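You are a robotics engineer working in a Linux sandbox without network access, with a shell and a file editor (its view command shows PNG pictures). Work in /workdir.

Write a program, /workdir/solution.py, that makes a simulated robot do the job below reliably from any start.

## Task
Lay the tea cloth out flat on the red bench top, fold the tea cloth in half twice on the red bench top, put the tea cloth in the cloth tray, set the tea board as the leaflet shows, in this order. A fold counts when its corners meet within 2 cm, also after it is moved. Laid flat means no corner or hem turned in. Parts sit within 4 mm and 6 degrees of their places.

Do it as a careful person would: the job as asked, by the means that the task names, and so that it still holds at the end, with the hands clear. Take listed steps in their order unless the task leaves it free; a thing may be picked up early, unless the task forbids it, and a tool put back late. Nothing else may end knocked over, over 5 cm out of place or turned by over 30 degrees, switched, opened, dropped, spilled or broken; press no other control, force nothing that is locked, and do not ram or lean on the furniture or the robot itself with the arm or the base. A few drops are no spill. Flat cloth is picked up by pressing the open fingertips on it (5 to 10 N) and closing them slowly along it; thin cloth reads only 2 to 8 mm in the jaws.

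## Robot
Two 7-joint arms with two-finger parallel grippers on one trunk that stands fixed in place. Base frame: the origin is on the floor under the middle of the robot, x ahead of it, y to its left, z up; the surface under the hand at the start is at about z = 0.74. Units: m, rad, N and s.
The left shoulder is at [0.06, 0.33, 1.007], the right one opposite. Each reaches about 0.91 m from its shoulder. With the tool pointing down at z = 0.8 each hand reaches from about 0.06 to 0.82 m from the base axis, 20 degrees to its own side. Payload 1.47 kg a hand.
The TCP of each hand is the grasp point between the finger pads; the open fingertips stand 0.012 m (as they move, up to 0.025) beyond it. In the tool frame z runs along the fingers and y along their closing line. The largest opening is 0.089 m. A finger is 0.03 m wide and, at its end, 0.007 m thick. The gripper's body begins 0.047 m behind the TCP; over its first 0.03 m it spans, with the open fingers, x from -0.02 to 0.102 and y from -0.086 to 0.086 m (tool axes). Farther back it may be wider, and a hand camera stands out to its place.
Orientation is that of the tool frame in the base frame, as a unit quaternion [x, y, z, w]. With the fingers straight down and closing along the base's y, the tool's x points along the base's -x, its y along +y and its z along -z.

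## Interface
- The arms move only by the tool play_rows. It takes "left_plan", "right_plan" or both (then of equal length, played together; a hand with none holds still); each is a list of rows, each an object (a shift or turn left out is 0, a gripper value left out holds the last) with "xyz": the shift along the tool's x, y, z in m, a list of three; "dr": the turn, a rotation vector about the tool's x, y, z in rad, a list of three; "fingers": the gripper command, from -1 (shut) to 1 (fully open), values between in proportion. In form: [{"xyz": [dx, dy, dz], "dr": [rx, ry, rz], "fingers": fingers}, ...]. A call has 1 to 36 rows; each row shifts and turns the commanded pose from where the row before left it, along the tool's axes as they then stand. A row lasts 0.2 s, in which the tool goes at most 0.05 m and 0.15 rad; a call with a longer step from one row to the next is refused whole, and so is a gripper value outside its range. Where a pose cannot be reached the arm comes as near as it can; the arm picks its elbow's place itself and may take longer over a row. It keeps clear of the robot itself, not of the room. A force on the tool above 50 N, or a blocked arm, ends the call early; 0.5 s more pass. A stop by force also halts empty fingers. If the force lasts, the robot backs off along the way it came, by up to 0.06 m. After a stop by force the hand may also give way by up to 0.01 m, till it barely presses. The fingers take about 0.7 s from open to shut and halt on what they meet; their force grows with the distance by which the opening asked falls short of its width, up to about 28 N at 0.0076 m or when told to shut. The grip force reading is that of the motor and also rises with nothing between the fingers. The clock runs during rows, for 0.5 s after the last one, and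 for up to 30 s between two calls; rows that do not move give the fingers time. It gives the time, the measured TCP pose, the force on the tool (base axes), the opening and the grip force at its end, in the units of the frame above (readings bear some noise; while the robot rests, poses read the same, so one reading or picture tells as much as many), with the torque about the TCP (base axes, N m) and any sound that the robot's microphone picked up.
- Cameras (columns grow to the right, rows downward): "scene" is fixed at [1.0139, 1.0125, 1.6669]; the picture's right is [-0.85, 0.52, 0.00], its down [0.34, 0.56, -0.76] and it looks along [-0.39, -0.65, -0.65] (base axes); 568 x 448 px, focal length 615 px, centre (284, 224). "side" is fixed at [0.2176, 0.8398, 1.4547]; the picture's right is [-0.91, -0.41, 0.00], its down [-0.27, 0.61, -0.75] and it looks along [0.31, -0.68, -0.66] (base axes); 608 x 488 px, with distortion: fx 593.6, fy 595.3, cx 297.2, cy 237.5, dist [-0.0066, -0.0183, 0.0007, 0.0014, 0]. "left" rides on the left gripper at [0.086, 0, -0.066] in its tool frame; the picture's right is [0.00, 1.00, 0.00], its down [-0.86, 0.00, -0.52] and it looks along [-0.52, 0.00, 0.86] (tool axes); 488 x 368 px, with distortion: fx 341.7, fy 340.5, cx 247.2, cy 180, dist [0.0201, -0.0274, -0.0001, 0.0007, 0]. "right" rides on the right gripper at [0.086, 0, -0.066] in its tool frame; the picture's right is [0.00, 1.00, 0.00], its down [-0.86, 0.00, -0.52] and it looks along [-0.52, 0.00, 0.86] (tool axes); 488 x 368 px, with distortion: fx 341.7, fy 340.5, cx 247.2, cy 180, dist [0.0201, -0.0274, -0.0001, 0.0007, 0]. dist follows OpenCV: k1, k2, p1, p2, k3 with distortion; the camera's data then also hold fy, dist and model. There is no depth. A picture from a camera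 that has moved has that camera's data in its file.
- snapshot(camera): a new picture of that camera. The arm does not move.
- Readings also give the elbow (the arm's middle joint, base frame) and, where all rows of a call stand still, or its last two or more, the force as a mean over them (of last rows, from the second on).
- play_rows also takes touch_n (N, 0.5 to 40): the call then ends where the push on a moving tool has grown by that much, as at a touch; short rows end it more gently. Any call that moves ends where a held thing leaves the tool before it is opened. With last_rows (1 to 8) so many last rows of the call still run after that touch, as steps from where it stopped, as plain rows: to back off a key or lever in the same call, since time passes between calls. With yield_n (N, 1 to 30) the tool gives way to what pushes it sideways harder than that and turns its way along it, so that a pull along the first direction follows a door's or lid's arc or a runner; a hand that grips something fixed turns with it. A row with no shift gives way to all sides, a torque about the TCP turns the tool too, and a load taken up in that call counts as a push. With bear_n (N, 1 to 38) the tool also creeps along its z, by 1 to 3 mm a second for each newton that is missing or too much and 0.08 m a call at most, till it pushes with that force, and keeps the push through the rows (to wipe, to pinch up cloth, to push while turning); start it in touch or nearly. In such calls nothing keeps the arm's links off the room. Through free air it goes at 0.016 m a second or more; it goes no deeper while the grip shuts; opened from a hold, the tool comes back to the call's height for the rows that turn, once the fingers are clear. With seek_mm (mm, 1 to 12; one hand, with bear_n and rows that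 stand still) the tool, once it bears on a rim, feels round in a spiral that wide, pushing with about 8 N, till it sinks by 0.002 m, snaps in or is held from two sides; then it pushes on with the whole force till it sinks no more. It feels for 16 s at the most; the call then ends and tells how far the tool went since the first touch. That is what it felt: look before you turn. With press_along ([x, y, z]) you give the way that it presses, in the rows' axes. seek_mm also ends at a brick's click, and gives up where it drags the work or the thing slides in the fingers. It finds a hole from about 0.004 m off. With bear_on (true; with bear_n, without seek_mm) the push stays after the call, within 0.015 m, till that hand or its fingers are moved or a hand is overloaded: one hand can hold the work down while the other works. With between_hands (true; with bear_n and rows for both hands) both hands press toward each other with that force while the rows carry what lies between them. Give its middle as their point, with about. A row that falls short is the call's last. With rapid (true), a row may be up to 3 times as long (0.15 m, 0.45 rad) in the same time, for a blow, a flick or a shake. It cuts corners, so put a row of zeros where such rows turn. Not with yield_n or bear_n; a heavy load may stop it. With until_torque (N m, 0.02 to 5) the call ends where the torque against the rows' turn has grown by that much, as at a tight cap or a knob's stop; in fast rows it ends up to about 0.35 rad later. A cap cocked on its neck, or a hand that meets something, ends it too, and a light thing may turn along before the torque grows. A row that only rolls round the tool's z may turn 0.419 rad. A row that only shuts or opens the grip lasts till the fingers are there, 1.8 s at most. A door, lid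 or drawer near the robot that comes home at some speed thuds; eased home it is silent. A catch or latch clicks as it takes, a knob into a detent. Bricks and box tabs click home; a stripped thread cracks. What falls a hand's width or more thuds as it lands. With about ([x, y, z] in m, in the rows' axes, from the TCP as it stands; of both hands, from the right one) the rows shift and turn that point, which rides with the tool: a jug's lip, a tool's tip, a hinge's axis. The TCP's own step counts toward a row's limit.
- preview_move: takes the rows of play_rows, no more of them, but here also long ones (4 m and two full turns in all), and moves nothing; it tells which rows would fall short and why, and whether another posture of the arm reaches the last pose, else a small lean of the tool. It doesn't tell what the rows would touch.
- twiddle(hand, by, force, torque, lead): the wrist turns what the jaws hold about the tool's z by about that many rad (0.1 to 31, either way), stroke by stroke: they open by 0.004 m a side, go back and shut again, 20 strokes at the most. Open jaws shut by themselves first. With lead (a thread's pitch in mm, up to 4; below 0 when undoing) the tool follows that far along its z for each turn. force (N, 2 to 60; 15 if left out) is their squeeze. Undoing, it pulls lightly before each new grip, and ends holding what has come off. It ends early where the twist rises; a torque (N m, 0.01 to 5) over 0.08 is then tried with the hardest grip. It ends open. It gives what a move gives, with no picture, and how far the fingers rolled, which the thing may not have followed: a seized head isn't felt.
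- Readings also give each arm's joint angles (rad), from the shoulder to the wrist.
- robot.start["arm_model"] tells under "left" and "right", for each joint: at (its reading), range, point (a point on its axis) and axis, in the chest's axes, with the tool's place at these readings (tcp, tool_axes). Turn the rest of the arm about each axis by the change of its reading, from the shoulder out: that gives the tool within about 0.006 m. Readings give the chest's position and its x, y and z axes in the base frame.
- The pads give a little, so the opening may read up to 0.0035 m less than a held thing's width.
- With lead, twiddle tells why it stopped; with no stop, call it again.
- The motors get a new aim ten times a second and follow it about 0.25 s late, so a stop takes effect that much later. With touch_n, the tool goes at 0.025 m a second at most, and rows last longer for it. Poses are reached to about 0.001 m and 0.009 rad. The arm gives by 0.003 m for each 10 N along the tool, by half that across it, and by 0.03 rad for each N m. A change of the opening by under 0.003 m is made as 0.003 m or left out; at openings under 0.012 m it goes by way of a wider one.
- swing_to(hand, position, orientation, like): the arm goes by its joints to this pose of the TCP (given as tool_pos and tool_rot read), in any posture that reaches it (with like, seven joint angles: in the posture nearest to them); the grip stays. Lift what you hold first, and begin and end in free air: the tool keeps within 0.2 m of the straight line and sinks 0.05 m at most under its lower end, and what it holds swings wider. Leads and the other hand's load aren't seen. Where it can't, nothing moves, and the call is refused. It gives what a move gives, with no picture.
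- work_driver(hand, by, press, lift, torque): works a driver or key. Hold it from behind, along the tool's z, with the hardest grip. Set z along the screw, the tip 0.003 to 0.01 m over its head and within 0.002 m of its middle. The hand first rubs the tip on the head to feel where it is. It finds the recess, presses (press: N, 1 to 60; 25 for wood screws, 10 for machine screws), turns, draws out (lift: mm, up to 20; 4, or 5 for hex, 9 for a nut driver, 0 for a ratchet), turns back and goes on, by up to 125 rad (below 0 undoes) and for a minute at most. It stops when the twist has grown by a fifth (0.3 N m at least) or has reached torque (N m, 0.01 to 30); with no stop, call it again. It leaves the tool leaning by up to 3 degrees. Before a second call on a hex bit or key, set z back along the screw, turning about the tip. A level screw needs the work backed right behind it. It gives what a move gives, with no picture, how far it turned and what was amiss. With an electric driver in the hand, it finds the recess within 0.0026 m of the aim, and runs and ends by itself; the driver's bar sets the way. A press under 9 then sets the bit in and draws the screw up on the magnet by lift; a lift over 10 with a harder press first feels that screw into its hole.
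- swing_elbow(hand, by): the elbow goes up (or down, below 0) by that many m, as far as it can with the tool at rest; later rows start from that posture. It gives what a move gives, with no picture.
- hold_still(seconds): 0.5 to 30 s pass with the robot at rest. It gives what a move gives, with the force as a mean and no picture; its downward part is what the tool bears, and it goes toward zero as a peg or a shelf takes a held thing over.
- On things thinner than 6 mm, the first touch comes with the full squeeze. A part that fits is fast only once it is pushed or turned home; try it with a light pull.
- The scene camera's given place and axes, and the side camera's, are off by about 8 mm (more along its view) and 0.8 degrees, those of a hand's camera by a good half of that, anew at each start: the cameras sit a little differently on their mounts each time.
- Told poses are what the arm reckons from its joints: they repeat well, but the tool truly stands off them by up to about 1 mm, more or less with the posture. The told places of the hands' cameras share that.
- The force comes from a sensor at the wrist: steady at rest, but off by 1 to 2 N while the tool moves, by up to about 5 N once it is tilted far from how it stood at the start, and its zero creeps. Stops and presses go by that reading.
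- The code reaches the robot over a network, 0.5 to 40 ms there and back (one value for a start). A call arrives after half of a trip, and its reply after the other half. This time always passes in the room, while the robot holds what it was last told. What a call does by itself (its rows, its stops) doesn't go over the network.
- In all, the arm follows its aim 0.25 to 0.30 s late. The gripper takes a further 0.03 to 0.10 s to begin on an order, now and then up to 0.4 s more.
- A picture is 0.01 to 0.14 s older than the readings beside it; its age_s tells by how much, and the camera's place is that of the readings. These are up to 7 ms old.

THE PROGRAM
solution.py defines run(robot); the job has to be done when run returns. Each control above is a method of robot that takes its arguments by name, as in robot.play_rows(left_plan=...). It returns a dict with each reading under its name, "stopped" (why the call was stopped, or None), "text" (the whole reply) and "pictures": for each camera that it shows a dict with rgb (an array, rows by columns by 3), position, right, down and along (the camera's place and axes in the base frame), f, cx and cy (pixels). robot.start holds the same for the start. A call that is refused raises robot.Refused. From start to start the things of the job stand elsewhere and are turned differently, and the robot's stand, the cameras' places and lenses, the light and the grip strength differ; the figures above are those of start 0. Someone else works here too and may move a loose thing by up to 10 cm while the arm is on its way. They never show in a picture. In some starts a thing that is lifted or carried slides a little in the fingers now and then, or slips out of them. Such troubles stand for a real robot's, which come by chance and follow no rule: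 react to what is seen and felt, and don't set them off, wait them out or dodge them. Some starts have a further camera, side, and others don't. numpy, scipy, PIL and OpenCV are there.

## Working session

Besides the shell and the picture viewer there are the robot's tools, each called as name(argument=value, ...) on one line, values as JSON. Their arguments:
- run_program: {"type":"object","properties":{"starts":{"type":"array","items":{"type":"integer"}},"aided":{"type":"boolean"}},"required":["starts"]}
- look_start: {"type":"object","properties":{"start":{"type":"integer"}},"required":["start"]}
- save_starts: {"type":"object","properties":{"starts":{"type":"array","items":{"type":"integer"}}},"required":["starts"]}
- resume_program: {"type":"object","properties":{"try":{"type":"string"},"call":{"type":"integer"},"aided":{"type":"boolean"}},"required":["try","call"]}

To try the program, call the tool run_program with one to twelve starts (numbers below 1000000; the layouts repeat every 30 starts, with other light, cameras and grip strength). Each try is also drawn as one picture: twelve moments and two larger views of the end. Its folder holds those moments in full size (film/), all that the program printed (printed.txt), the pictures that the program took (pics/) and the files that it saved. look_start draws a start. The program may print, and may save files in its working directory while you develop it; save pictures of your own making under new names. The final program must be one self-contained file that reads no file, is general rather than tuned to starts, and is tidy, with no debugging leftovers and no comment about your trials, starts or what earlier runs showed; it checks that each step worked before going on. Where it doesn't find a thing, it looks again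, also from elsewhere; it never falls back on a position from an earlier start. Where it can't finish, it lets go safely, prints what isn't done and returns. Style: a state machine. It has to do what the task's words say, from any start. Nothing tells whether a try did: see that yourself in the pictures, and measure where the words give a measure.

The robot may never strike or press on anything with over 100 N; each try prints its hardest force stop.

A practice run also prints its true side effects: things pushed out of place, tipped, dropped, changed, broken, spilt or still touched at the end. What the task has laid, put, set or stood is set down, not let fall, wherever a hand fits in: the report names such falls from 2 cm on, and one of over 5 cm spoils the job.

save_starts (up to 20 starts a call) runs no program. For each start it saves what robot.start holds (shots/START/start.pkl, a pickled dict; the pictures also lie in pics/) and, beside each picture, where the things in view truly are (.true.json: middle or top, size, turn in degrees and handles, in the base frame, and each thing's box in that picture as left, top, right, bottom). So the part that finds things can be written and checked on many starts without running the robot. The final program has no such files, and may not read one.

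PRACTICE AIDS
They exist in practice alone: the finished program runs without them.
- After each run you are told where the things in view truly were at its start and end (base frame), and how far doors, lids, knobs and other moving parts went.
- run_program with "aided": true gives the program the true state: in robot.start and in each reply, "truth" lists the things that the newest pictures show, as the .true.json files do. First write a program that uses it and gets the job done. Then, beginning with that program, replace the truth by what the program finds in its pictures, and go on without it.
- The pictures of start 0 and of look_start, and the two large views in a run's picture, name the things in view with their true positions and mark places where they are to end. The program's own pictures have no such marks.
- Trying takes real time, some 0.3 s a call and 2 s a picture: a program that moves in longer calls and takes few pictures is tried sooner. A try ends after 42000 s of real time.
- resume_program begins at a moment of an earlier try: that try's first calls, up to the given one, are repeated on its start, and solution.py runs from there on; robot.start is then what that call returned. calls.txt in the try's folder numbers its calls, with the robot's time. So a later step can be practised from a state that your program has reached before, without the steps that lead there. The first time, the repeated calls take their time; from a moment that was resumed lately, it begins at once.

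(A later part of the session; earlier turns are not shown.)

```bash
cd /workdir; cat dev/m_bench.py
```

```text
# A kind of part: the radius and height of its rim, its full height, the width at which it is gripped
# and the fingertips' height there, and its looks (size, green, blue, hollowness) with their leeway.
Kind = namedtuple("Kind", "name count radius rim height width grip looks leeway")
POT = Kind("pot", 1, 0.029, 0.062, 0.062, 0.058, 0.035, (1.02, 0.69, 0.0, 0.65), (0.03, 0.05, 0.05, 0.25))
STRAINER = Kind("strainer", 1, 0.029, 0.045, 0.045, 0.058, 0.037, (1.015, 0.49, 0.11, 0.13), (0.03, 0.04, 0.05, 0.15))
LID = Kind("lid", 1, 0.0255, 0.009, 0.03, 0.017, 0.019, (1.02, 0.65, 0.02, -0.09), (0.03, 0.04, 0.05, 0.08))
CADDY = Kind("caddy", 1, 0.022, 0.064, 0.064, 0.044, 0.036, (0.98, 0.0, -0.3, -0.1), (0.03, 0.12, 0.1, 0.1))
CUP = Kind("cup", 4, 0.022, 0.038, 0.038, 0.044, 0.018, (1.035, 0.7, 0.0, 0.45), (0.03, 0.05, 0.05, 0.18))
KINDS = (POT, STRAINER, LID, CADDY, CUP)

BOARD_SIZE, BOARD_TOP = np.array([0.252, 0.148]), 0.022
TRAY_SIZE, TRAY_TOP = np.array([0.21, 0.21]), 0.022
LEAFLET_SIZE, LEAFLET_TOP = np.array([0.42, 0.193]), 0.27
RECESSES = np.array([  # x and y on the board, and radius
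    [-0.048, 0.038, 0.0247], [0.048, 0.038, 0.0228],
    [-0.096, -0.038, 0.0137], [-0.032, -0.038, 0.0137], [0.032, -0.038, 0.0137], [0.096, -0.038, 0.0137]])
MAP = Grid([0.1, -0.9], [1.0, 1.1], 0.005)
FAN = np.array([heading(angle) for angle in np.arange(0, 2 * PI, PI / 16)])


class Part:
    """A part, its place, the level on which it stands, and how doubtful its sighting was."""

    def __init__(self, kind, at, base=0.0, doubt=0.0):
        self.kind, self.at, self.base, self.doubt = kind, at, base, doubt


class Box(namedtuple("Box", "centre yaw size")):
    """A rectangular thing on the bench."""

    def place(self, local):
        return self.centre + turned(local, self.yaw)

    def distance(self, points):
        """How far points are outside it; below 0 within."""
        beyond = abs(turned(points - self.centre, -self.yaw)) - self.size / 2
        return norm(np.maximum(beyond, 0)) + np.minimum(beyond.max(-1), 0)


def find_box(layer, size, least):
    """The rectangle that best covers a marked patch of the map, or None."""
    half = int(norm(size) / 2 / MAP.cell) + 5
    cells = MAP.cell * np.moveaxis(np.mgrid[-half:half + 1, -half:half + 1], 0, -1)
    best, found = least, None
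    for yaw in np.radians(np.arange(-135, 45 if size[0] != size[1] else -45, 2)):
        distance = Box(np.zeros(2), yaw, size).distance(cells)
        inside = np.clip(0.5 - distance / MAP.cell, 0, 1)
        around = (1 - inside) * (distance < 0.02)
        score = cv2.filter2D(layer.astype(np.float32), -1, inside / inside.sum() - 0.5 * around / around.sum())
        if score.max() > best:
            best, found = score.max(), Box(MAP.low + MAP.cell * np.array(np.unravel_index(score.argmax(), score.shape)), yaw, size)
    return found


def colour_maps(views):
    """For each cell of the map, how many views show it, show bare bench, the board's and the tray's wood."""
    maps = np.zeros((4,) + MAP.shape)
    for view in views:
        green, blue, _ = np.moveaxis(view.tints(), -1, 0)
        yellow = green - blue
        bare = (abs(yellow) < 0.2) & (green > -0.2) & (green < 0.28)
        board = (yellow > 0.48) & (blue < -0.14) & (green > 0.24) & (green < 0.45)
        tray = (yellow > 0.22) & (yellow < 0.48) & (green > 0.08) & (green < 0.3)
        for layer, mask, height in zip(maps, (np.ones_like(bare), bare, board, tray), (0, 0, BOARD_TOP, 0.012)):
            image, shown = view.plan(MAP, BENCH_Z + height, mask.astype(np.float32))
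            layer += image * shown
    return maps[0], maps[1], maps[2] / np.maximum(maps[0], 1), maps[3] / np.maximum(maps[0], 1)


def fit_circle(grid, image, shown, centre, radius, reaches):
    """Fits a circle to the places where an image falls off outward. Also returns the share that fits."""
    for far in reaches:
        offsets = np.linspace(-far, far, 25) * grid.cell
        ways = FAN[grid.sample(shown.astype(np.float32), centre + (radius + 3 * grid.cell) * FAN) > 0.99]
        if len(ways) < 12:
            return centre, radius, 0.0
        profiles = grid.sample(image, centre + (radius + offsets[:, None]) * ways[:, None])
        points = centre + (radius + falls(profiles, offsets))[:, None] * ways
        fit = optimize.least_squares(lambda x: (norm(points - x[:2]) - x[2]) / grid.cell, np.r_[centre, radius],
                                     loss="cauchy", f_scale=0.4, x_scale=grid.cell)
        centre, radius = fit.x[:2], fit.x[2]
    return centre, radius, (abs(fit.fun) < 0.7).sum() / len(FAN)


def find_parts(view, base=0.0):
    """The parts that stand upright at a level in a picture, known by their rims."""
    level = BENCH_Z + base + 0.04
    depth = view.eye[2] - level
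    corners = view.ground(np.array([[0, 0], [0, 1], [1, 0], [1, 1]]) * view.rgb.shape[1::-1], level)[:, :2]
    grid = Grid(np.maximum(corners.min(0), view.eye[:2] - 1.3 * depth), np.minimum(corners.max(0), view.eye[:2] + 1.3 * depth),
                max(depth / view.K[0, 0], 0.0008))
    image, shown = view.plan(grid, level, view.tints())
    green, blue, light = np.moveaxis(image, -1, 0)
    pale = light + (green - blue) / 3 - blue
    edge = pale if base == 0 else abs(green + blue) + 0.6 * pale if base < 0.06 else 2 * (green - blue) + 0.3 * light
    glare = (view.plan(grid, level)[0][..., 0] > 245).astype(np.float32)
    slope = np.array(np.gradient(cv2.GaussianBlur(edge, (0, 0), 1.0))) * ndimage.binary_erosion(shown, iterations=3)
    slope = (slope / (np.hypot(*slope) + 0.03)).astype(np.float32)
    radii = np.array([kind.radius * depth / (depth + 0.04 - kind.rim) for kind in KINDS])
    guesses = np.outer(radii, 1.02 + np.array([-0.006, 0, 0.006]) / depth).ravel()
    scores = []
    for radius in guesses / grid.cell:
        steps = np.mgrid[-int(radius) - 4:int(radius) + 5, -int(radius) - 4:int(radius) + 5]
        ring = np.exp(-(np.hypot(*steps) - radius) ** 2 / 2)
        scores.append(-sum(cv2.filter2D(slope[k], -1, ring * steps[k] / radius / ring.sum()) for k in (0, 1)))
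    best = np.max(scores, axis=0)
    parts = []
    for cell in np.argwhere((best == ndimage.maximum_filter(best, int(2 * radii.min() / grid.cell))) & (best > 0.33)):
        guess = guesses[np.argmax([score[tuple(cell)] for score in scores])]
        centre, radius, share = fit_circle(grid, edge, shown, grid.low + grid.cell * cell, guess, (3.5, 2.5))

        def band(layer, inner, outer):
            return np.median(grid.sample(layer, centre + radius * np.linspace(inner, outer, 4)[:, None, None] * FAN))

        looks = band(green, 0.6, 0.9), band(blue, 0.6, 0.9), band(pale, 0.88, 0.95) - band(pale, 0.6, 0.75)
        if band(glare, 0, 0.9) > 0.5 and base < 0.06 and abs(radius / radii[KINDS.index(CADDY)] - 1) < 0.05:
            looks = CADDY.looks[1:]
        odds = [norm((np.r_[radius / size, looks] - kind.looks) / kind.leeway) for kind, size in zip(KINDS, radii)]
        if share > 0.6 and min(odds) < 4.5:
            kind = KINDS[np.argmin(odds)]
            at = view.ground(view.project(np.r_[centre, level]), BENCH_Z + base + kind.rim)[:2]
            parts.append(Part(kind, at, base, min(odds) + 8 * (1 - share) + 2 * norm(at - view.eye[:2]) / depth))
    return parts


def board_edges():
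    """Points along the edges of the board, and the way outward at each."""
    normals = np.repeat([[1, 0], [-1, 0], [0, 1], [0, -1]], 20, axis=0)
    along = np.tile(np.linspace(-0.9, 0.9, 20), 4)[:, None] * abs(normals[:, ::-1])
    return (normals + along) * BOARD_SIZE / 2, normals


def fit_board(views, board, mount, calibrate):
    """Fits the board to its edges in pictures from above; to calibrate, also the camera's seat on its mount."""
    points, normals = board_edges()
    level = BENCH_Z + BOARD_TOP
    spread = np.r_[0.004, 0.004, 0.008, 0.008, 0.008, 0.008] * calibrate
    state = np.r_[np.zeros(6), board.centre, board.yaw, 0]
    for far in (0.018, 0.006, 0.004):
        offsets, found = np.linspace(-far, far, 41), []
        for view in views:
            view.seat(mount + state[:6] * spread)
            lines = state[6:8] + turned(points[:, None] + offsets[:, None] * normals[:, None], state[8])
            pixels = view.project(np.dstack([lines, np.full(lines.shape[:2], level)])).astype(np.float32)
            image = cv2.GaussianBlur(view.rgb[..., 1].astype(np.float32), (0, 0), 0.7)
            shown = cv2.remap(view.clear, pixels, None, cv2.INTER_NEAREST).all(1)
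            edges = points + falls(cv2.remap(image, pixels, None, cv2.INTER_CUBIC), offsets)[:, None] * normals
            found.append((view, view.project(np.c_[state[6:8] + turned(edges, state[8]), np.full(len(edges), level)]), shown))

        def misfit(x):
            return np.concatenate([
                (((turned(view.seat(mount + x[:6] * spread).ground(pixels, level)[:, :2] - x[6:8], -x[8]) - points) * normals).sum(1)
                 - x[9])[shown] for view, pixels, shown in found])

        state = optimize.least_squares(lambda x: np.r_[misfit(x) / 0.0004, x[:6], x[9] / 0.0005], state, loss="cauchy",
                                       x_scale=np.r_[np.ones(6), 0.003, 0.003, 0.01, 0.001]).x
    if (abs(misfit(state)) < 0.0008).sum() < 40 * len(views):
        raise Trouble("the board's edges are not where they were expected")
    return Box(state[6:8], state[8], BOARD_SIZE), mount + state[:6] * spread


def recess_darkness(view, board):
    """How much darker the picture is within the recesses than around them."""
    rings = board.place(RECESSES[:, None, None, :2] + (RECESSES[:, 2, None] + [-0.003, 0.004])[..., None, None] * FAN)
    light = lookup(view.tints()[..., 2], view.project(np.concatenate([rings, np.full(rings.shape[:-1] + (1,), BENCH_Z + BOARD_TOP)], -1)))
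    return np.median(light[:, 1] - light[:, 0], axis=1)


class Bench:
    """What is known of the bench top and the things on it."""

    def __init__(self, arms):
        self.arms = arms
        self.board = self.tray = self.leaflet = self.zone = self.heap = None
        self.loose, self.seated = [], {}
        self.surveys = 0

    def survey(self):
        """Looks over the whole bench with both hands' cameras; if parts are missing, once more from other places."""
        arms, views = self.arms, []
        for _ in range(2):
            aside = np.array([(0, 0), (0.05, 0.07), (-0.02, 0.12)][self.surveys % 3])
            self.surveys += 1
            for ys, xs in (((0.32, -0.3), (0.36, 0.53, 0.7)), ((0.64, 0.02), (0.7, 0.53, 0.36))):
                for x in xs:
                    arms.move({hand: view_pose(above(aside + [x, y], 0), 0.5, PI, hand=hand) for hand, y in zip(HANDS, ys)}, width=OPEN)
                    views += [arms.view(hand) for hand in HANDS]
            if self.outline(views)[1][0] < -0.58:
                for x in (0.38, 0.66):
                    arms.move({"right": view_pose(above([x, -0.56], 0), 0.5, PI, hand="right")})
                    views.append(arms.view("right"))
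            self.read(views)
            arms.rest["right"] = pose_at("right", [0.49, max(self.ends[0] - 0.04, -0.55), 1.08], PI)
            arms.park(HANDS)
            dbg(log, "survey", len(self.loose), len(self.seated))
            if len(self.loose) + len(self.seated) >= len(SEATS):
                return

    def outline(self, views):
        """The bench's near edge, and its ends."""
        bare = largest(ndimage.binary_opening(colour_maps(views)[1] > 0.6, iterations=2))
        rows, columns = np.flatnonzero(bare.sum(1) > 60), np.flatnonzero(bare.sum(0) > 25)
        if not len(rows) or not len(columns):
            raise Trouble("the bench is not in view")
        return MAP.low[0] + MAP.cell * rows[0], MAP.low[1] + MAP.cell * columns[[0, -1]]

    def read(self, views):
        cells = MAP.points()
        seen, bare, board, tray = colour_maps(views)
        self.near, self.ends = self.outline(views)
        self.top = (cells[..., 0] >= self.near) & (cells[..., 1] >= self.ends[0]) & (cells[..., 1] <= self.ends[1])
        taken = self.top & (bare < 0.6)
        found = find_box(board * self.top, BOARD_SIZE, 0.25), find_box(tray * self.top, TRAY_SIZE, 0.25) or self.tray
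        if None in found:
            raise Trouble("the board or the tray is not in view")
        self.take_board(found[0])
        self.tray = found[1]
        taken &= (self.board.distance(cells) > 0.012) & (self.tray.distance(cells) > 0.012)
        self.leaflet = find_box(taken * np.where(seen > 0, 1.0, 0.5), LEAFLET_SIZE, 0.35) or Box(np.array([2.0, 0]), 0, LEAFLET_SIZE)
        taken &= self.leaflet.distance(cells) > 0.012
        self.loose = []
        for part in sorted((part for view in views for part in find_parts(view)), key=lambda part: part.doubt):
            if (part.doubt < 7 and self.near - 0.02 < part.at[0] < 0.87
                    and self.leaflet.distance(part.at) > 0 and self.board.distance(part.at) > 0
                    and all(norm(part.at - other.at) > 0.035 for other in self.loose)
                    and sum(other.kind is part.kind for other in self.loose) < part.kind.count):
                self.loose.append(part)
                taken &= norm(cells - part.at) > part.kind.radius + 0.008
        self.clutter = ndimage.binary_opening(taken & (seen > 0), iterations=2)
        self.heap = largest(self.clutter & (cells[..., 0] < 0.86))

    def heap_middle(self):
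        """The middle of the largest thing that is none of those known, or None."""
        return MAP.points()[self.heap].mean(0) if self.heap.sum() * MAP.cell ** 2 > 0.004 else None

    def open_cells(self, grid, parts=True):
        """The cells of the bench top on which nothing known stands."""
        cells = grid.points()
        free = self.inset(cells) > 0.004
        for box in (self.board, self.tray, self.leaflet):
            free &= box.distance(cells) > 0.008
        for part in self.loose if parts else ():
            free &= norm(cells - part.at) > part.kind.radius + 0.012
        return free

    def choose_zone(self):
        """Picks the work place for the cloth, and the place of its first fold."""
        cells, free = MAP.points(), self.open_cells(MAP, False)
        costs = 8 * np.maximum(0.2 - MAP.cell * ndimage.distance_transform_cdt(free, "chessboard"), 0)
        costs += 3 * np.maximum(0.24 - self.leaflet.distance(cells), 0) + norm((cells - [0.48, 0]) * [0.6, 1])
        costs += 3 * np.maximum(cells[..., 1] - 0.08, 0)
        for hand in HANDS:
            costs += 4 * np.maximum(reach(hand, cells + [0.15, SIDE[hand] * 0.06]) - 0.71, 0)
        for part in self.loose:
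            costs += 0.03 * (abs(cells - part.at).max(-1) < 0.25)
        self.zone = cells[np.unravel_index(np.argmin(costs), costs.shape)]
        ahead = ~free & (abs(cells[..., 1] - self.zone[1]) < 0.16) & (cells[..., 0] > self.zone[0])
        self.far = cells[ahead][:, 0].min(initial=1.0)
        self.fold = np.array([max(self.near + 0.16, min(self.far - 0.2, 0.47)), self.zone[1]])

    def out_of_way(self, points):
        """How far points are from where the cloth and the hands need room."""
        heap = self.zone if self.heap_middle() is None else self.heap_middle()
        boxes = (Box(self.zone, 0, np.array([0.49, 0.53])), Box(self.fold - [0.035, 0.25], 0, np.array([0.24, 0.2])),
                 Box((heap + self.zone) / 2, angle_of(heap - self.zone), np.array([norm(heap - self.zone), 0.28])))
        return np.min([box.distance(points) for box in boxes], axis=0)

    def tow_track(self, tail, yaw):
        """A smooth way along which the folded cloth can be drawn into the tray: places of its trailing edge, and headings."""
        share = np.linspace(0, 1, 36)[:, None]
        weights = np.hstack([(1 - share) ** 3, 3 * share * (1 - share) ** 2, 3 * share ** 2 * (1 - share), share ** 3])
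        outline = np.array([(x, y) for x in (0, 0.05, 0.1, 0.15) for y in (-0.075, 0, 0.075)])
        options = []
        for side, askew, first, last in product(dbg(tow_sides, self), (-0.12, 0, 0.12), *[(0.04, 0.07, 0.1, 0.14, 0.2, 0.28, 0.38)] * 2):
            inward = heading(self.tray.yaw + side * PI / 2 + askew)
            end = self.tray.centre - (0.07 - 0.05 * abs(askew)) * inward
            places = weights @ np.array([tail, tail + first * heading(yaw), end - last * inward, end])
            steps = np.gradient(places, axis=0)
            yaws = np.unwrap(np.r_[yaw, np.arctan2(steps[1:, 1], steps[1:, 0])])
            ways = np.c_[np.cos(yaws), np.sin(yaws)]
            cloth = places[:, None] + outline[:, :1] * ways[:, None] + outline[:, 1:] * ways[:, None, ::-1] * [-1, 1]
            lengths, bends = norm(np.diff(places, axis=0)), abs(np.diff(yaws))
            options.append((lengths.sum() + 0.1 * bends.sum() + 2 * np.maximum(bends - lengths / 0.11, 0).sum() + 1.5 * abs(askew)
                            + 0.5 * (yaws[np.argmax(self.tray.distance(cloth).min(1) < 0)] - yaws[-1] + askew) ** 2
                            + 30 * max(0.012 - self.board.distance(cloth).min(), 0) + 40 * max(0.03 - self.leaflet.distance(cloth).min(), 0)
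                            + 30 * max(-self.inset(cloth).min() - 0.01, 0)
                            + 8 * max(abs(reach("left", places + 0.11 * ways) - 0.5).max() - 0.22, 0), places, yaws))
        return min(options, key=lambda option: option[0])[1:]

    def find_tray(self):
        self.arms.move({"left": view_pose(above(self.tray.centre - [0.03, 0], 0), 0.45, PI, hand="left")}, width=OPEN)
        tray = find_box(colour_maps([self.arms.view("left")])[3] * self.top, TRAY_SIZE, 0.25)
        if tray is None:
            raise Trouble("the tray is not where it was")
        self.tray = tray

    def surroundings(self, points, skip=()):
        """The level distance from points to each thing on the bench, and the things' heights."""
        parts = [part for part in self.loose + list(self.seated.values()) if part not in skip]
        discs = [[*part.at, part.kind.radius, part.base + part.kind.rim + 0.008 * (part.kind is LID)] for part in parts]
        discs += [[*part.at, LID.width / 2, part.base + LID.height] for part in parts if part.kind is LID]
        discs += [[*cell, 0.014, 0.06 if cell[0] < 0.85 else 0.15] for cell in MAP.points()[::4, ::4][self.clutter[::4, ::4]]]
        discs = np.array(discs + [[2, 0, 0, 0]])
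        points = np.asarray(points)[..., :2]
        boxes = [(self.board, BOARD_TOP), (self.tray, TRAY_TOP)] + [
            (self.leaflet._replace(size=LEAFLET_SIZE * [1, 1 - low]), LEAFLET_TOP * (low + 0.25)) for low in (0, 0.25, 0.5, 0.75)]
        distances = np.concatenate([norm(points[..., None, :] - discs[:, :2]) - discs[:, 2],
                                    np.stack([box.distance(points) for box, _ in boxes], -1)], -1)
        return distances, np.r_[discs[:, 3], [height for _, height in boxes]]

    def gaps(self, poses, width, skip=()):
        """The room that a hand has at each pose."""
        shape = hand_shape(width)
        centres = placed(poses, shape)
        distances, heights = self.surroundings(centres, skip)
        return (np.hypot(np.maximum(distances, 0), np.maximum(centres[..., 2:] - BENCH_Z - heights, 0)).min(-1) - shape[:, 3]).min(-1)

    def inset(self, points):
        """How far points are within the edges of the bench top."""
        return np.minimum(points[..., 0] - self.near, np.minimum(points[..., 1] - self.ends[0], self.ends[1] - points[..., 1]))

    def take_board(self, box):
        """Keeps a newly seen place of the board, the same way round as before."""
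        flip = self.board is not None and np.cos(box.yaw - self.board.yaw) < 0
        self.board = box._replace(yaw=wrap(box.yaw + PI * flip))
        for seat, part in self.seated.items():
            part.at = self.place_of(seat)

    def place_of(self, seat):
        return self.board.place(RECESSES[seat.recess, :2])

    def board_pose(self, height, turn=0.0, tilt=0.28):
        """A pose with the left camera over the board, so that it sees none of its sides."""
        yaw = easy_yaw("left", self.board.centre) + turn
        pose = np.r_[0, 0, 0, yaw, -tilt * heading(yaw)]
        pose[:3] = above(self.board.centre - 0.05 * heading(yaw), BOARD_TOP + height) - rotation(pose) @ CAMERA_AT
        return pose

    def calibrate(self):
        """Finds how the left camera sits on its mount, and which way round the board lies."""
        arms, views = self.arms, []
        for height, turn, tilt in ((0.4, 0, 0.3), (0.4, 1.5, 0.4), (0.22, 1.5, 0.2), (0.22, 0, 0.2), (0.22, -1.5, 0.2), (0.4, -1.5, 0.4)):
            arms.move({"left": self.board_pose(height, turn, tilt)}, width=OPEN)
            views.append(arms.view("left"))
        arms.park(["left"])
        board, arms.mounts["left"] = fit_board(views, self.board, np.zeros(6), True)
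        self.board = max((board, board._replace(yaw=wrap(board.yaw + PI))), key=lambda box: recess_darkness(views[0], box).sum())
```

```bash
cd /workdir; cat dev/m_parts.py; cat dev/m_view.py
```

```text
# The place of a part on the board: its recess, the level of its foot, and that of the rim it passes.
Seat = namedtuple("Seat", "kind recess base rim")
SEATS = (Seat(POT, 0, 0.012, BOARD_TOP), Seat(STRAINER, 0, 0.0375, 0.074), Seat(LID, 0, 0.07, 0.0825),
         Seat(CADDY, 1, 0.012, BOARD_TOP), *(Seat(CUP, recess, 0.012, BOARD_TOP) for recess in (2, 3, 4, 5)))
LEANS = (0, 0.15, -0.15, 0.3, -0.3, 0.45, -0.45, 0.6)


def grip_pose(kind, at, base, yaw, lean):
    """The pose that holds an upright part. The hand leans about its closing line, away from the camera's side."""
    height = base + kind.grip + tip_length(kind.width) * np.cos(lean) + 0.013 * abs(np.sin(lean)) * (kind.height - kind.grip < 0.015)
    pose = np.r_[above(at, height), yaw, -lean * heading(yaw)]
    pose[:2] -= np.clip(height - base - kind.height + 0.004, 0, None) * np.tan(lean) * -heading(yaw)
    return pose


def in_reach(hand, pose):
    return 0.18 < wrist_distance(hand, pose) < 0.636 and abs(twist(hand, pose, pose[3])) < 2.45


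class Parts:
    """Moves the parts of the tea set."""

    def __init__(self, arms, bench):
        self.arms, self.bench = arms, bench

    def best_pose(self, hand, poses, width, skip):
        """The cost and the pose of the best of those poses that are in reach and have room."""
        other = {OTHER[hand]: self.arms.rest[OTHER[hand]]}
        poses = [pose for pose in poses if in_reach(hand, pose) and arm_gap({hand: pose, **other}) > 0.03]
        if not poses:
            return np.inf, None
        gaps = self.bench.gaps(poses, width, skip)
        strain = np.array([abs(twist(hand, pose, pose[3])) for pose in poses])
        costs = np.where(gaps > 0.001, 100 * np.maximum(0.018 - gaps, 0) + 0.05 * strain + np.maximum(strain - 2, 0), np.inf)
        return costs.min(), poses[np.argmin(costs)]

    def holding(self, hand, part, at, base, lean, play):
        """The best pose to hold a part at a place, with the jaws wider than it by some play."""
        poses = [grip_pose(part.kind, at, base, easy_yaw(hand, at) + turn, lean) for turn in np.linspace(-2.4, 2.4, 25)]
        return self.best_pose(hand, poses, part.kind.width + play, [part])

    def plan(self, hand, part, at, base, play):
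        """The cost, lean and both end poses of a carry."""
        best = (np.inf, 0, None, None)
        for lean in LEANS:
            if 2 * abs(lean) < best[0]:
                (first, start), (second, end) = (self.holding(hand, part, *place, lean, room)
                                                 for place, room in (((part.at, part.base), 0.02), ((at, base), play)))
                best = min(best, (first + second + 2 * abs(lean), lean, start, end), key=lambda option: option[0])
        return best

    def route(self, hand, end, shape, margin, floor, skip=(), lean=None):
        """The lowest short way to a pose that clears all things. With a lean, it keeps a part upright."""
        start = self.arms.pose(hand)
        ends = np.array([start, end])
        ends[:, 3] = [twist(hand, pose, pose[3]) for pose in ends]
        middle, length = ends[:, :2].mean(0), norm(ends[1, :2] - ends[0, :2])
        side = across(unit(ends[1, :2] - ends[0, :2]))
        share = np.linspace(0, 1, 4 + int(length / 0.015))[:, None]
        best = (np.inf, None)
        for bow in sorted(np.arange(-0.3, 0.31, 0.03), key=abs):
            for skew in (1, 0.5, 2):
                poses = ends[0] + share * (ends[1] - ends[0])
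                poses[:, :2] += bow * side * np.sin(PI * share ** skew)
                cost = norm(np.diff(poses[:, :2], axis=0)).sum()
                if cost >= best[0] or abs(bow) > length:
                    continue
                poses[:, 3] += [easy_yaw(hand, pose) for pose in poses]
                if lean is not None:
                    poses[:, 4:] = [-lean * heading(yaw) for yaw in poses[:, 3]]
                    poses[:, 2] = floor
                centres = placed(poses, shape)
                distances, heights = self.bench.surroundings(centres, skip)
                room = shape[:, 3:] + margin * (heights < 0.125)
                over = (shape[:, 3:] + max(margin, 0.01)) * np.sqrt(np.maximum(1 - (distances.clip(0) / room) ** 2, 0))
                lifts = np.where(distances < room, BENCH_Z + heights + over - centres[..., 2:], 0)
                lifts = ndimage.maximum_filter1d(lifts.max((1, 2)).clip(0), 3)
                poses[:, 2] += lifts
                cost += 15 * lifts.max() + 15 * lifts.mean() + 5 * np.maximum(0.33 - reach(hand, poses), 0).mean()
                cost += 2 * np.mean(self.bench.inset(poses) < 0.03) * (lean is not None)
                if cost < best[0] and all(in_reach(hand, pose) for pose in poses[1:-1:2]):
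                    best = (cost, poses)
        if best[1] is None:
            raise Trouble("the %s hand has no free way" % hand)
        return best[1]

    def retire(self, hand):
        arms = self.arms
        if norm(arms.pose(hand)[:3] - arms.rest[hand][:3]) > 0.03:
            arms.move({hand: [*self.route(hand, arms.rest[hand], hand_shape(OPEN), 0.02, 0)[2:-1:2], arms.rest[hand]]})
        arms.park([hand])

    def travel(self, hand, pose, width):
        """Takes an empty hand to a pose, with the other one out of the way."""
        self.retire(OTHER[hand])
        self.arms.move({hand: [*self.route(hand, pose, hand_shape(OPEN), 0.02, 0)[2:-1:2], pose]}, width=width)

    def inspect(self, hand, at, base, yaw):
        """Looks at a place from near by. Returns the parts that show."""
        options = [(abs(turn) + 10 * (distance - 0.2), view_pose(above(at, base + 0.04), distance, yaw + turn, 0.35, hand))
                   for distance in (0.2, 0.26, 0.34) for turn in np.arange(-2.4, 2.5, 0.6)]
        for _, pose in sorted(options, key=lambda option: option[0]):
            if in_reach(hand, pose) and self.bench.gaps([pose], OPEN)[0] > 0.03:
                self.travel(hand, pose, OPEN)
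                return find_parts(self.arms.view(hand), base)
        raise Trouble("the %s hand cannot look at a part" % hand)

    def locate(self, hand, part, yaw):
        """Finds the place of a part anew from near by, if need be from several sides."""
        for turn in (0, 1.2, -1.2, 0):
            seen = [other.at for other in self.inspect(hand, part.at, part.base, yaw + turn)
                    if other.kind is part.kind and norm(other.at - part.at) < 0.03]
            if seen:
                moved, part.at = norm(seen[0] - part.at), seen[0]
                if moved < 0.015:
                    return
        raise Trouble("the %s is not where it was" % part.kind.name)

    def take(self, hand, part, at, base, play):
        """Takes a part for a carry. Returns the lean and the pose at the carry's end."""
        arms, kind = self.arms, part.kind
        start = self.plan(hand, part, at, base, play)[2]
        self.locate(hand, part, easy_yaw(hand, part.at) if start is None else start[3])
        _, lean, start, end = self.plan(hand, part, at, base, play)
        if start is None:
            raise Trouble("the %s cannot be taken" % kind.name)
        dbg(part_error, arms, part, "seen lean %.2f twists %.1f %.1f" % (lean, twist(hand, start, start[3]), twist(hand, end, end[3])))
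        over = start + [0, 0, kind.height - kind.grip + 0.015, 0, 0, 0]
        self.travel(hand, over + [0, 0, 0.04, 0, 0, 0], kind.width + 0.02)
        if arms.move({hand: [over, start]}, step=0.005, touch_n=6):
            arms.shift([hand], [0, 0, 0.07], rapid=False)
            raise Trouble("the hand met something over the " + kind.name)
        arms.grip([hand], 0)
        if abs(arms.width(hand) - kind.width + 0.001) > 0.005:
            dbg(log, "width", arms.width(hand))
            self.let_go(hand, kind.width + 0.02)
            raise Trouble("the grip on the %s is not right" % kind.name)
        return lean, end

    def let_go(self, hand, width):
        self.arms.grip([hand], width)
        self.arms.shift([hand], [0, 0, 0.05], step=0.025, rapid=False)

    def carry(self, hand, part, lean, end, rim, skip=()):
        """Carries a part low over the bench till it hangs over the rim of its place."""
        arms, kind = self.arms, part.kind
        start = arms.pose(hand)
        shape = hand_shape(kind.width)
        bottom = above(part.at, part.base + 0.004) - start[:3] + np.c_[(kind.radius - 0.004) * FAN[::4], np.zeros(8)]
        shape = np.vstack([shape, np.c_[bottom @ rotation(start), np.full(8, 0.004)]])
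        floor = start[2] - part.base + 0.01
        margin = np.clip(self.bench.gaps([start, end], kind.width, [part, *skip]).min() - 0.004, 0.002, 0.01)
        poses = self.route(hand, end, shape, margin, floor, [part, *skip], lean)
        hover = np.r_[end[:2], floor + rim - 0.002, end[3:]]
        poses[-1, 2] = max(poses[-1, 2], hover[2])
        dbg(log, "   carry", len(poses), "top %.3f" % (poses[:, 2].max() - floor), "w", arms.width(hand), "lean", lean, "gap %.3f" % margin, poses[np.argmax(poses[:, 2])][:4], end[:4])
        arms.move({hand: [*poses, hover]}, step=0.02)

    def lower(self, hand, pose):
        """Lowers a part till it bears on something. Returns how far above the pose that is."""
        arms = self.arms
        for _ in range(2):
            arms.move({hand: np.r_[pose[:2], arms.pose(hand)[2] - 0.001, pose[3:]]}, step=0.005, touch_n=4)
        dbg(log, "   hover", (arms.pose(hand) - pose)[:2] * 1000)
        arms.move({hand: pose - [0, 0, 0.025, 0, 0, 0]}, step=0.003, touch_n=4)
        return arms.pose(hand)[2] - pose[2]

    @contextmanager
    def holding_on(self, hand, kind):
        """Lets go of a part after a carry; if that went wrong, it is first lowered where it hangs."""
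        try:
            yield
        except Trouble:
            dbg(log, "   CARRY FAILED", self.arms.width(hand), self.arms.pose(hand), self.arms.last["time"])
            if self.arms.width(hand) > kind.width - 0.008:
                self.arms.shift([hand], [0, 0, BENCH_Z + 0.02 - self.arms.pose(hand)[2]], step=0.004, touch_n=4)
            raise
        finally:
            self.let_go(hand, kind.width + 0.009)

    def relay(self, hand, part, at):
        """Stands a part at another place of the bench."""
        lean, end = self.take(hand, part, at, 0.0, 0.02)
        with self.holding_on(hand, part.kind):
            self.carry(hand, part, lean, end, 0.0)
            self.lower(hand, end)
        part.at, part.base = at, 0.0

    def seat(self, part, seat):
        """Sets a part into its place on the board, or else stands it back where it was."""
        arms, bench = self.arms, self.bench
        at = bench.place_of(seat)
        lean, end = self.take("left", part, at, seat.base, 0.008)
        start = arms.pose("left")
        with self.holding_on("left", part.kind):
            self.carry("left", part, lean, end, seat.rim)
            short = self.lower("left", end)
            dbg(log, "   SEAT", part.kind.name, "dz %.4f" % short, (arms.pose("left")[:2] - end[:2]) * 1000)
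            if short > 0.003:
                arms.play({"left": [{}] * 3}, bear_n=8, seek_mm=4, press_along=(rotation(end).T @ [0, 0, -1]).tolist())
                short = arms.pose("left")[2] - end[2]
                dbg(log, "   SEEK dz %.4f" % short, (arms.pose("left")[:2] - end[:2]) * 1000)
            if short > 0.003:
                arms.shift(["left"], [0, 0, seat.rim + 0.008 - seat.base], step=0.01)
                self.carry("left", Part(part.kind, at, seat.rim + 0.008), lean, start, 0.0, [part])
                self.lower("left", start)
        if abs(short + 0.002) > 0.005:
            raise Trouble("the %s does not go into its place" % part.kind.name)
        part.at, part.base = at, seat.base
        bench.loose.remove(part)
        bench.seated[seat] = part

    def review_board(self):
        """Looks where the board is, whether the parts on it are in their places, and whether others stand on it."""
        bench = self.bench
        self.travel("left", bench.board_pose(0.36), OPEN)
        view = self.arms.view("left")
        bench.take_board(fit_board([view], bench.board, self.arms.mounts["left"], False)[0])
        dbg(save_board, self, view)
        for recess in {seat.recess for seat in bench.seated}:
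            seat = max((seat for seat in bench.seated if seat.recess == recess), key=lambda seat: seat.base)
            at = bench.place_of(seat)
            looks = chain([find_parts(view, seat.base)], (self.inspect("left", at, seat.base, easy_yaw("left", at) + turn) for turn in (0, 1.5, -1.5)))
            if not any(part.kind is seat.kind and norm(part.at - at) < 0.005 for parts in looks for part in parts):
                print("the %s is not in its place" % seat.kind.name)
                dbg(log, "NOT IN PLACE", seat.kind.name, seat.recess)
                del bench.seated[seat]
        return view

    def strays(self, view, seat):
        """The parts for a seat that stand on the board without having been set there."""
        bench = self.bench
        parts = [part for part in find_parts(view, seat.base) if norm(part.at - bench.place_of(seat)) < 0.008]
        parts += [part for part in find_parts(view, BOARD_TOP) if bench.board.distance(part.at) < 0
                  and all(norm(part.at - other.at) > 0.025 for other in parts + list(bench.seated.values()))]
        return [part for part in parts if part.kind is seat.kind]

    def move_aside(self, part, cost):
        """Stands a part at the free place with the least cost, by the hand that does it best, if one can."""
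        bench = self.bench
        places = MAP.points()[::4, ::4].reshape(-1, 2)
        places = places[bench.inset(places) > 0.05]
        distances, heights = bench.surroundings(places, [part])
        room = (distances - np.where(heights > 0.066, 0.05, 0)).min(-1)
        costs = np.where(room > 0.05, cost(places) + 5 * np.maximum(0.07 - room, 0), np.inf)
        best = (np.inf, None, None)
        for hand in HANDS:
            if any(np.isfinite(self.holding(hand, part, part.at, part.base, lean, 0.02)[0]) for lean in LEANS):
                own = np.where(abs(reach(hand, places) - 0.485) < 0.215, costs, np.inf)
                for index in np.argsort(own)[:120:8]:
                    if own[index] < best[0]:
                        effort = self.plan(hand, part, places[index], 0.0, 0.02)[0] + 20 * max(0.3 - reach(hand, part.at), 0)
                        best = min(best, (own[index] + effort, hand, places[index]), key=lambda option: option[0])
                        if np.isfinite(effort):
                            break
        if best[1] is None:
            return False
        dbg(log, "relay", part.kind.name, best[1], part.at, best[2])
        self.relay(best[1], part, best[2])
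        return True

    def bring_near(self, part, seat):
        """Hands a part on along the bench if the left hand cannot take it to the board. Returns whether it did."""
        if 0.28 < reach("left", part.at) < 0.7 and np.isfinite(self.plan("left", part, self.bench.place_of(seat), seat.base, 0.008)[0]):
            return False
        if not self.move_aside(part, lambda places: norm(places - part.at) + 10 * np.maximum(abs(reach("left", places) - 0.48) - 0.14, 0)
                               + 10 * np.maximum(self.arms.rest["right"][1] + 0.33 - places[:, 1], 0) + (norm(places - part.at) < 0.05)):
            raise Trouble("the %s is out of reach" % part.kind.name)
        return True
class View:
    """One picture of a hand's camera, with its geometry."""

    def __init__(self, picture, width, mount=np.zeros(6)):
        self.rgb = picture["rgb"]
        self.told = np.array(picture["position"], float), np.array([picture["right"], picture["down"], picture["along"]], float).T
        self.seat(mount)
        self.K = np.array([[picture["f"], 0, picture["cx"]], [0, picture.get("fy", picture["f"]), picture["cy"]], [0, 0, 1.0]])
        self.dist = np.array(picture.get("dist", np.zeros(5)), float)
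        self.clear = np.full(self.rgb.shape[:2], 255, np.uint8)
        end = tip_length(width) + 0.003
        for side in (-1, 1):
            box = [[x, side * (width / 2 + y), z] for x in (-0.018, 0.018)
                   for y, z in ((-0.003, end), (0.011, end), (-0.003, -0.05), (0.034, -0.05))]
            outline = self.pixels((np.array(box) - CAMERA_AT) @ CAMERA_AXES)
            cv2.fillConvexPoly(self.clear, cv2.convexHull(outline.astype(np.int32)), 0)

    def tints(self):
        """Green over red, blue over green, and brightness, as logarithms less those of the bench."""
        level = np.log(cv2.GaussianBlur(self.rgb.astype(np.float32), (0, 0), 0.8) + 6)
        layers = level[..., 1] - level[..., 0], level[..., 2] - level[..., 1], level.mean(-1)
        seen = self.clear > 0
        bench = seen & (layers[0] < np.percentile(layers[0][seen], 10) + 0.15)
        return np.dstack([layer - np.median(layer[bench]) for layer in layers])

    def seat(self, mount):
        """Corrects the told place of the camera by a shift and a turn in its own axes."""
        eye, axes = self.told
        self.eye, self.axes = eye + axes @ mount[:3], axes @ Rot.from_rotvec(mount[3:]).as_matrix()
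        return self

    def hide(self, centres, radii):
        """Marks what lies behind these balls as not shown."""
        seen = (centres - self.eye) @ self.axes
        for spot, pixel, radius in zip(seen, self.pixels(seen), radii):
            if spot[2] > 0.03 and norm(spot[:2]) < 1.1 * spot[2] + radius:
                size = self.K[0, 0] * radius * norm(spot) / spot[2] ** 2
                cv2.circle(self.clear, tuple(int(v) for v in pixel), int(size), 0, -1)

    def pixels(self, seen):
        depth = np.maximum(seen[..., 2], 1e-3)
        x, y = seen[..., 0] / depth, seen[..., 1] / depth
        r = np.minimum(x * x + y * y, 1.2)
        k1, k2, p1, p2, k3 = self.dist
        gain = 1 + r * (k1 + r * (k2 + r * k3))
        u = x * gain + 2 * p1 * x * y + p2 * (r + 2 * x * x)
        v = y * gain + p1 * (r + 2 * y * y) + 2 * p2 * x * y
        return np.stack([self.K[0, 0] * u + self.K[0, 2], self.K[1, 1] * v + self.K[1, 2]], -1)

    def project(self, points):
        return self.pixels((np.asarray(points, float) - self.eye) @ self.axes)

    def ground(self, pixels, z):
        """Where the rays through the pixels meet the level z."""
        pixels = np.asarray(pixels, float)
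        flat = cv2.undistortPoints(pixels.reshape(-1, 1, 2), self.K, self.dist).reshape(-1, 2)
        rays = np.c_[flat, np.ones(len(flat))] @ self.axes.T
        return (self.eye + rays * ((z - self.eye[2]) / rays[:, 2])[:, None]).reshape(pixels.shape[:-1] + (3,))

    def plan(self, grid, z, image=None):
        """The picture drawn onto a level grid, and which cells it shows."""
        pixels = self.project(np.dstack([grid.points(), np.full(grid.shape, z)])).astype(np.float32)
        return (cv2.remap(self.rgb if image is None else image, pixels, None, cv2.INTER_LINEAR),
                cv2.remap(self.clear, pixels, None, cv2.INTER_NEAREST) > 0)


class Grid:
    """Square cells over a part of the bench; rows run along x and columns along y."""

    def __init__(self, low, high, cell):
        self.low, self.cell = np.asarray(low, float), cell
        self.shape = tuple(np.ceil((np.asarray(high) - self.low) / cell).astype(int))

    def points(self):
        return self.low + self.cell * np.moveaxis(np.indices(self.shape), 0, -1)

    def polygon(self, corners):
        index = np.rint(16 * (np.asarray(corners)[:, ::-1] - self.low[::-1]) / self.cell).astype(np.int32)
        return cv2.fillPoly(np.zeros(self.shape, np.uint8), [index], 1, shift=4) > 0

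    def sample(self, image, points, outside=0.0):
        index = (np.asarray(points, float)[..., :2] - self.low) / self.cell
        values = ndimage.map_coordinates(image, index.reshape(-1, 2).T, output=np.float32, order=1, cval=outside)
        return values.reshape(index.shape[:-1])


def largest(mask):
    labels, count = ndimage.label(mask)
    return labels == 1 + np.argmax(np.bincount(labels.ravel())[1:]) if count else mask


def falls(profiles, offsets):
    """The offset at which each profile falls most steeply."""
    slope = -np.gradient(profiles, axis=1)
    weights = np.maximum(slope - 0.6 * slope.max(1, keepdims=True), 0) + 1e-9
    return (weights * offsets).sum(1) / weights.sum(1)


def lookup(image, pixels):
    index = np.moveaxis(np.rint(pixels).astype(int), -1, 0)
    return image[index[1].clip(0, image.shape[0] - 1), index[0].clip(0, image.shape[1] - 1)]
```

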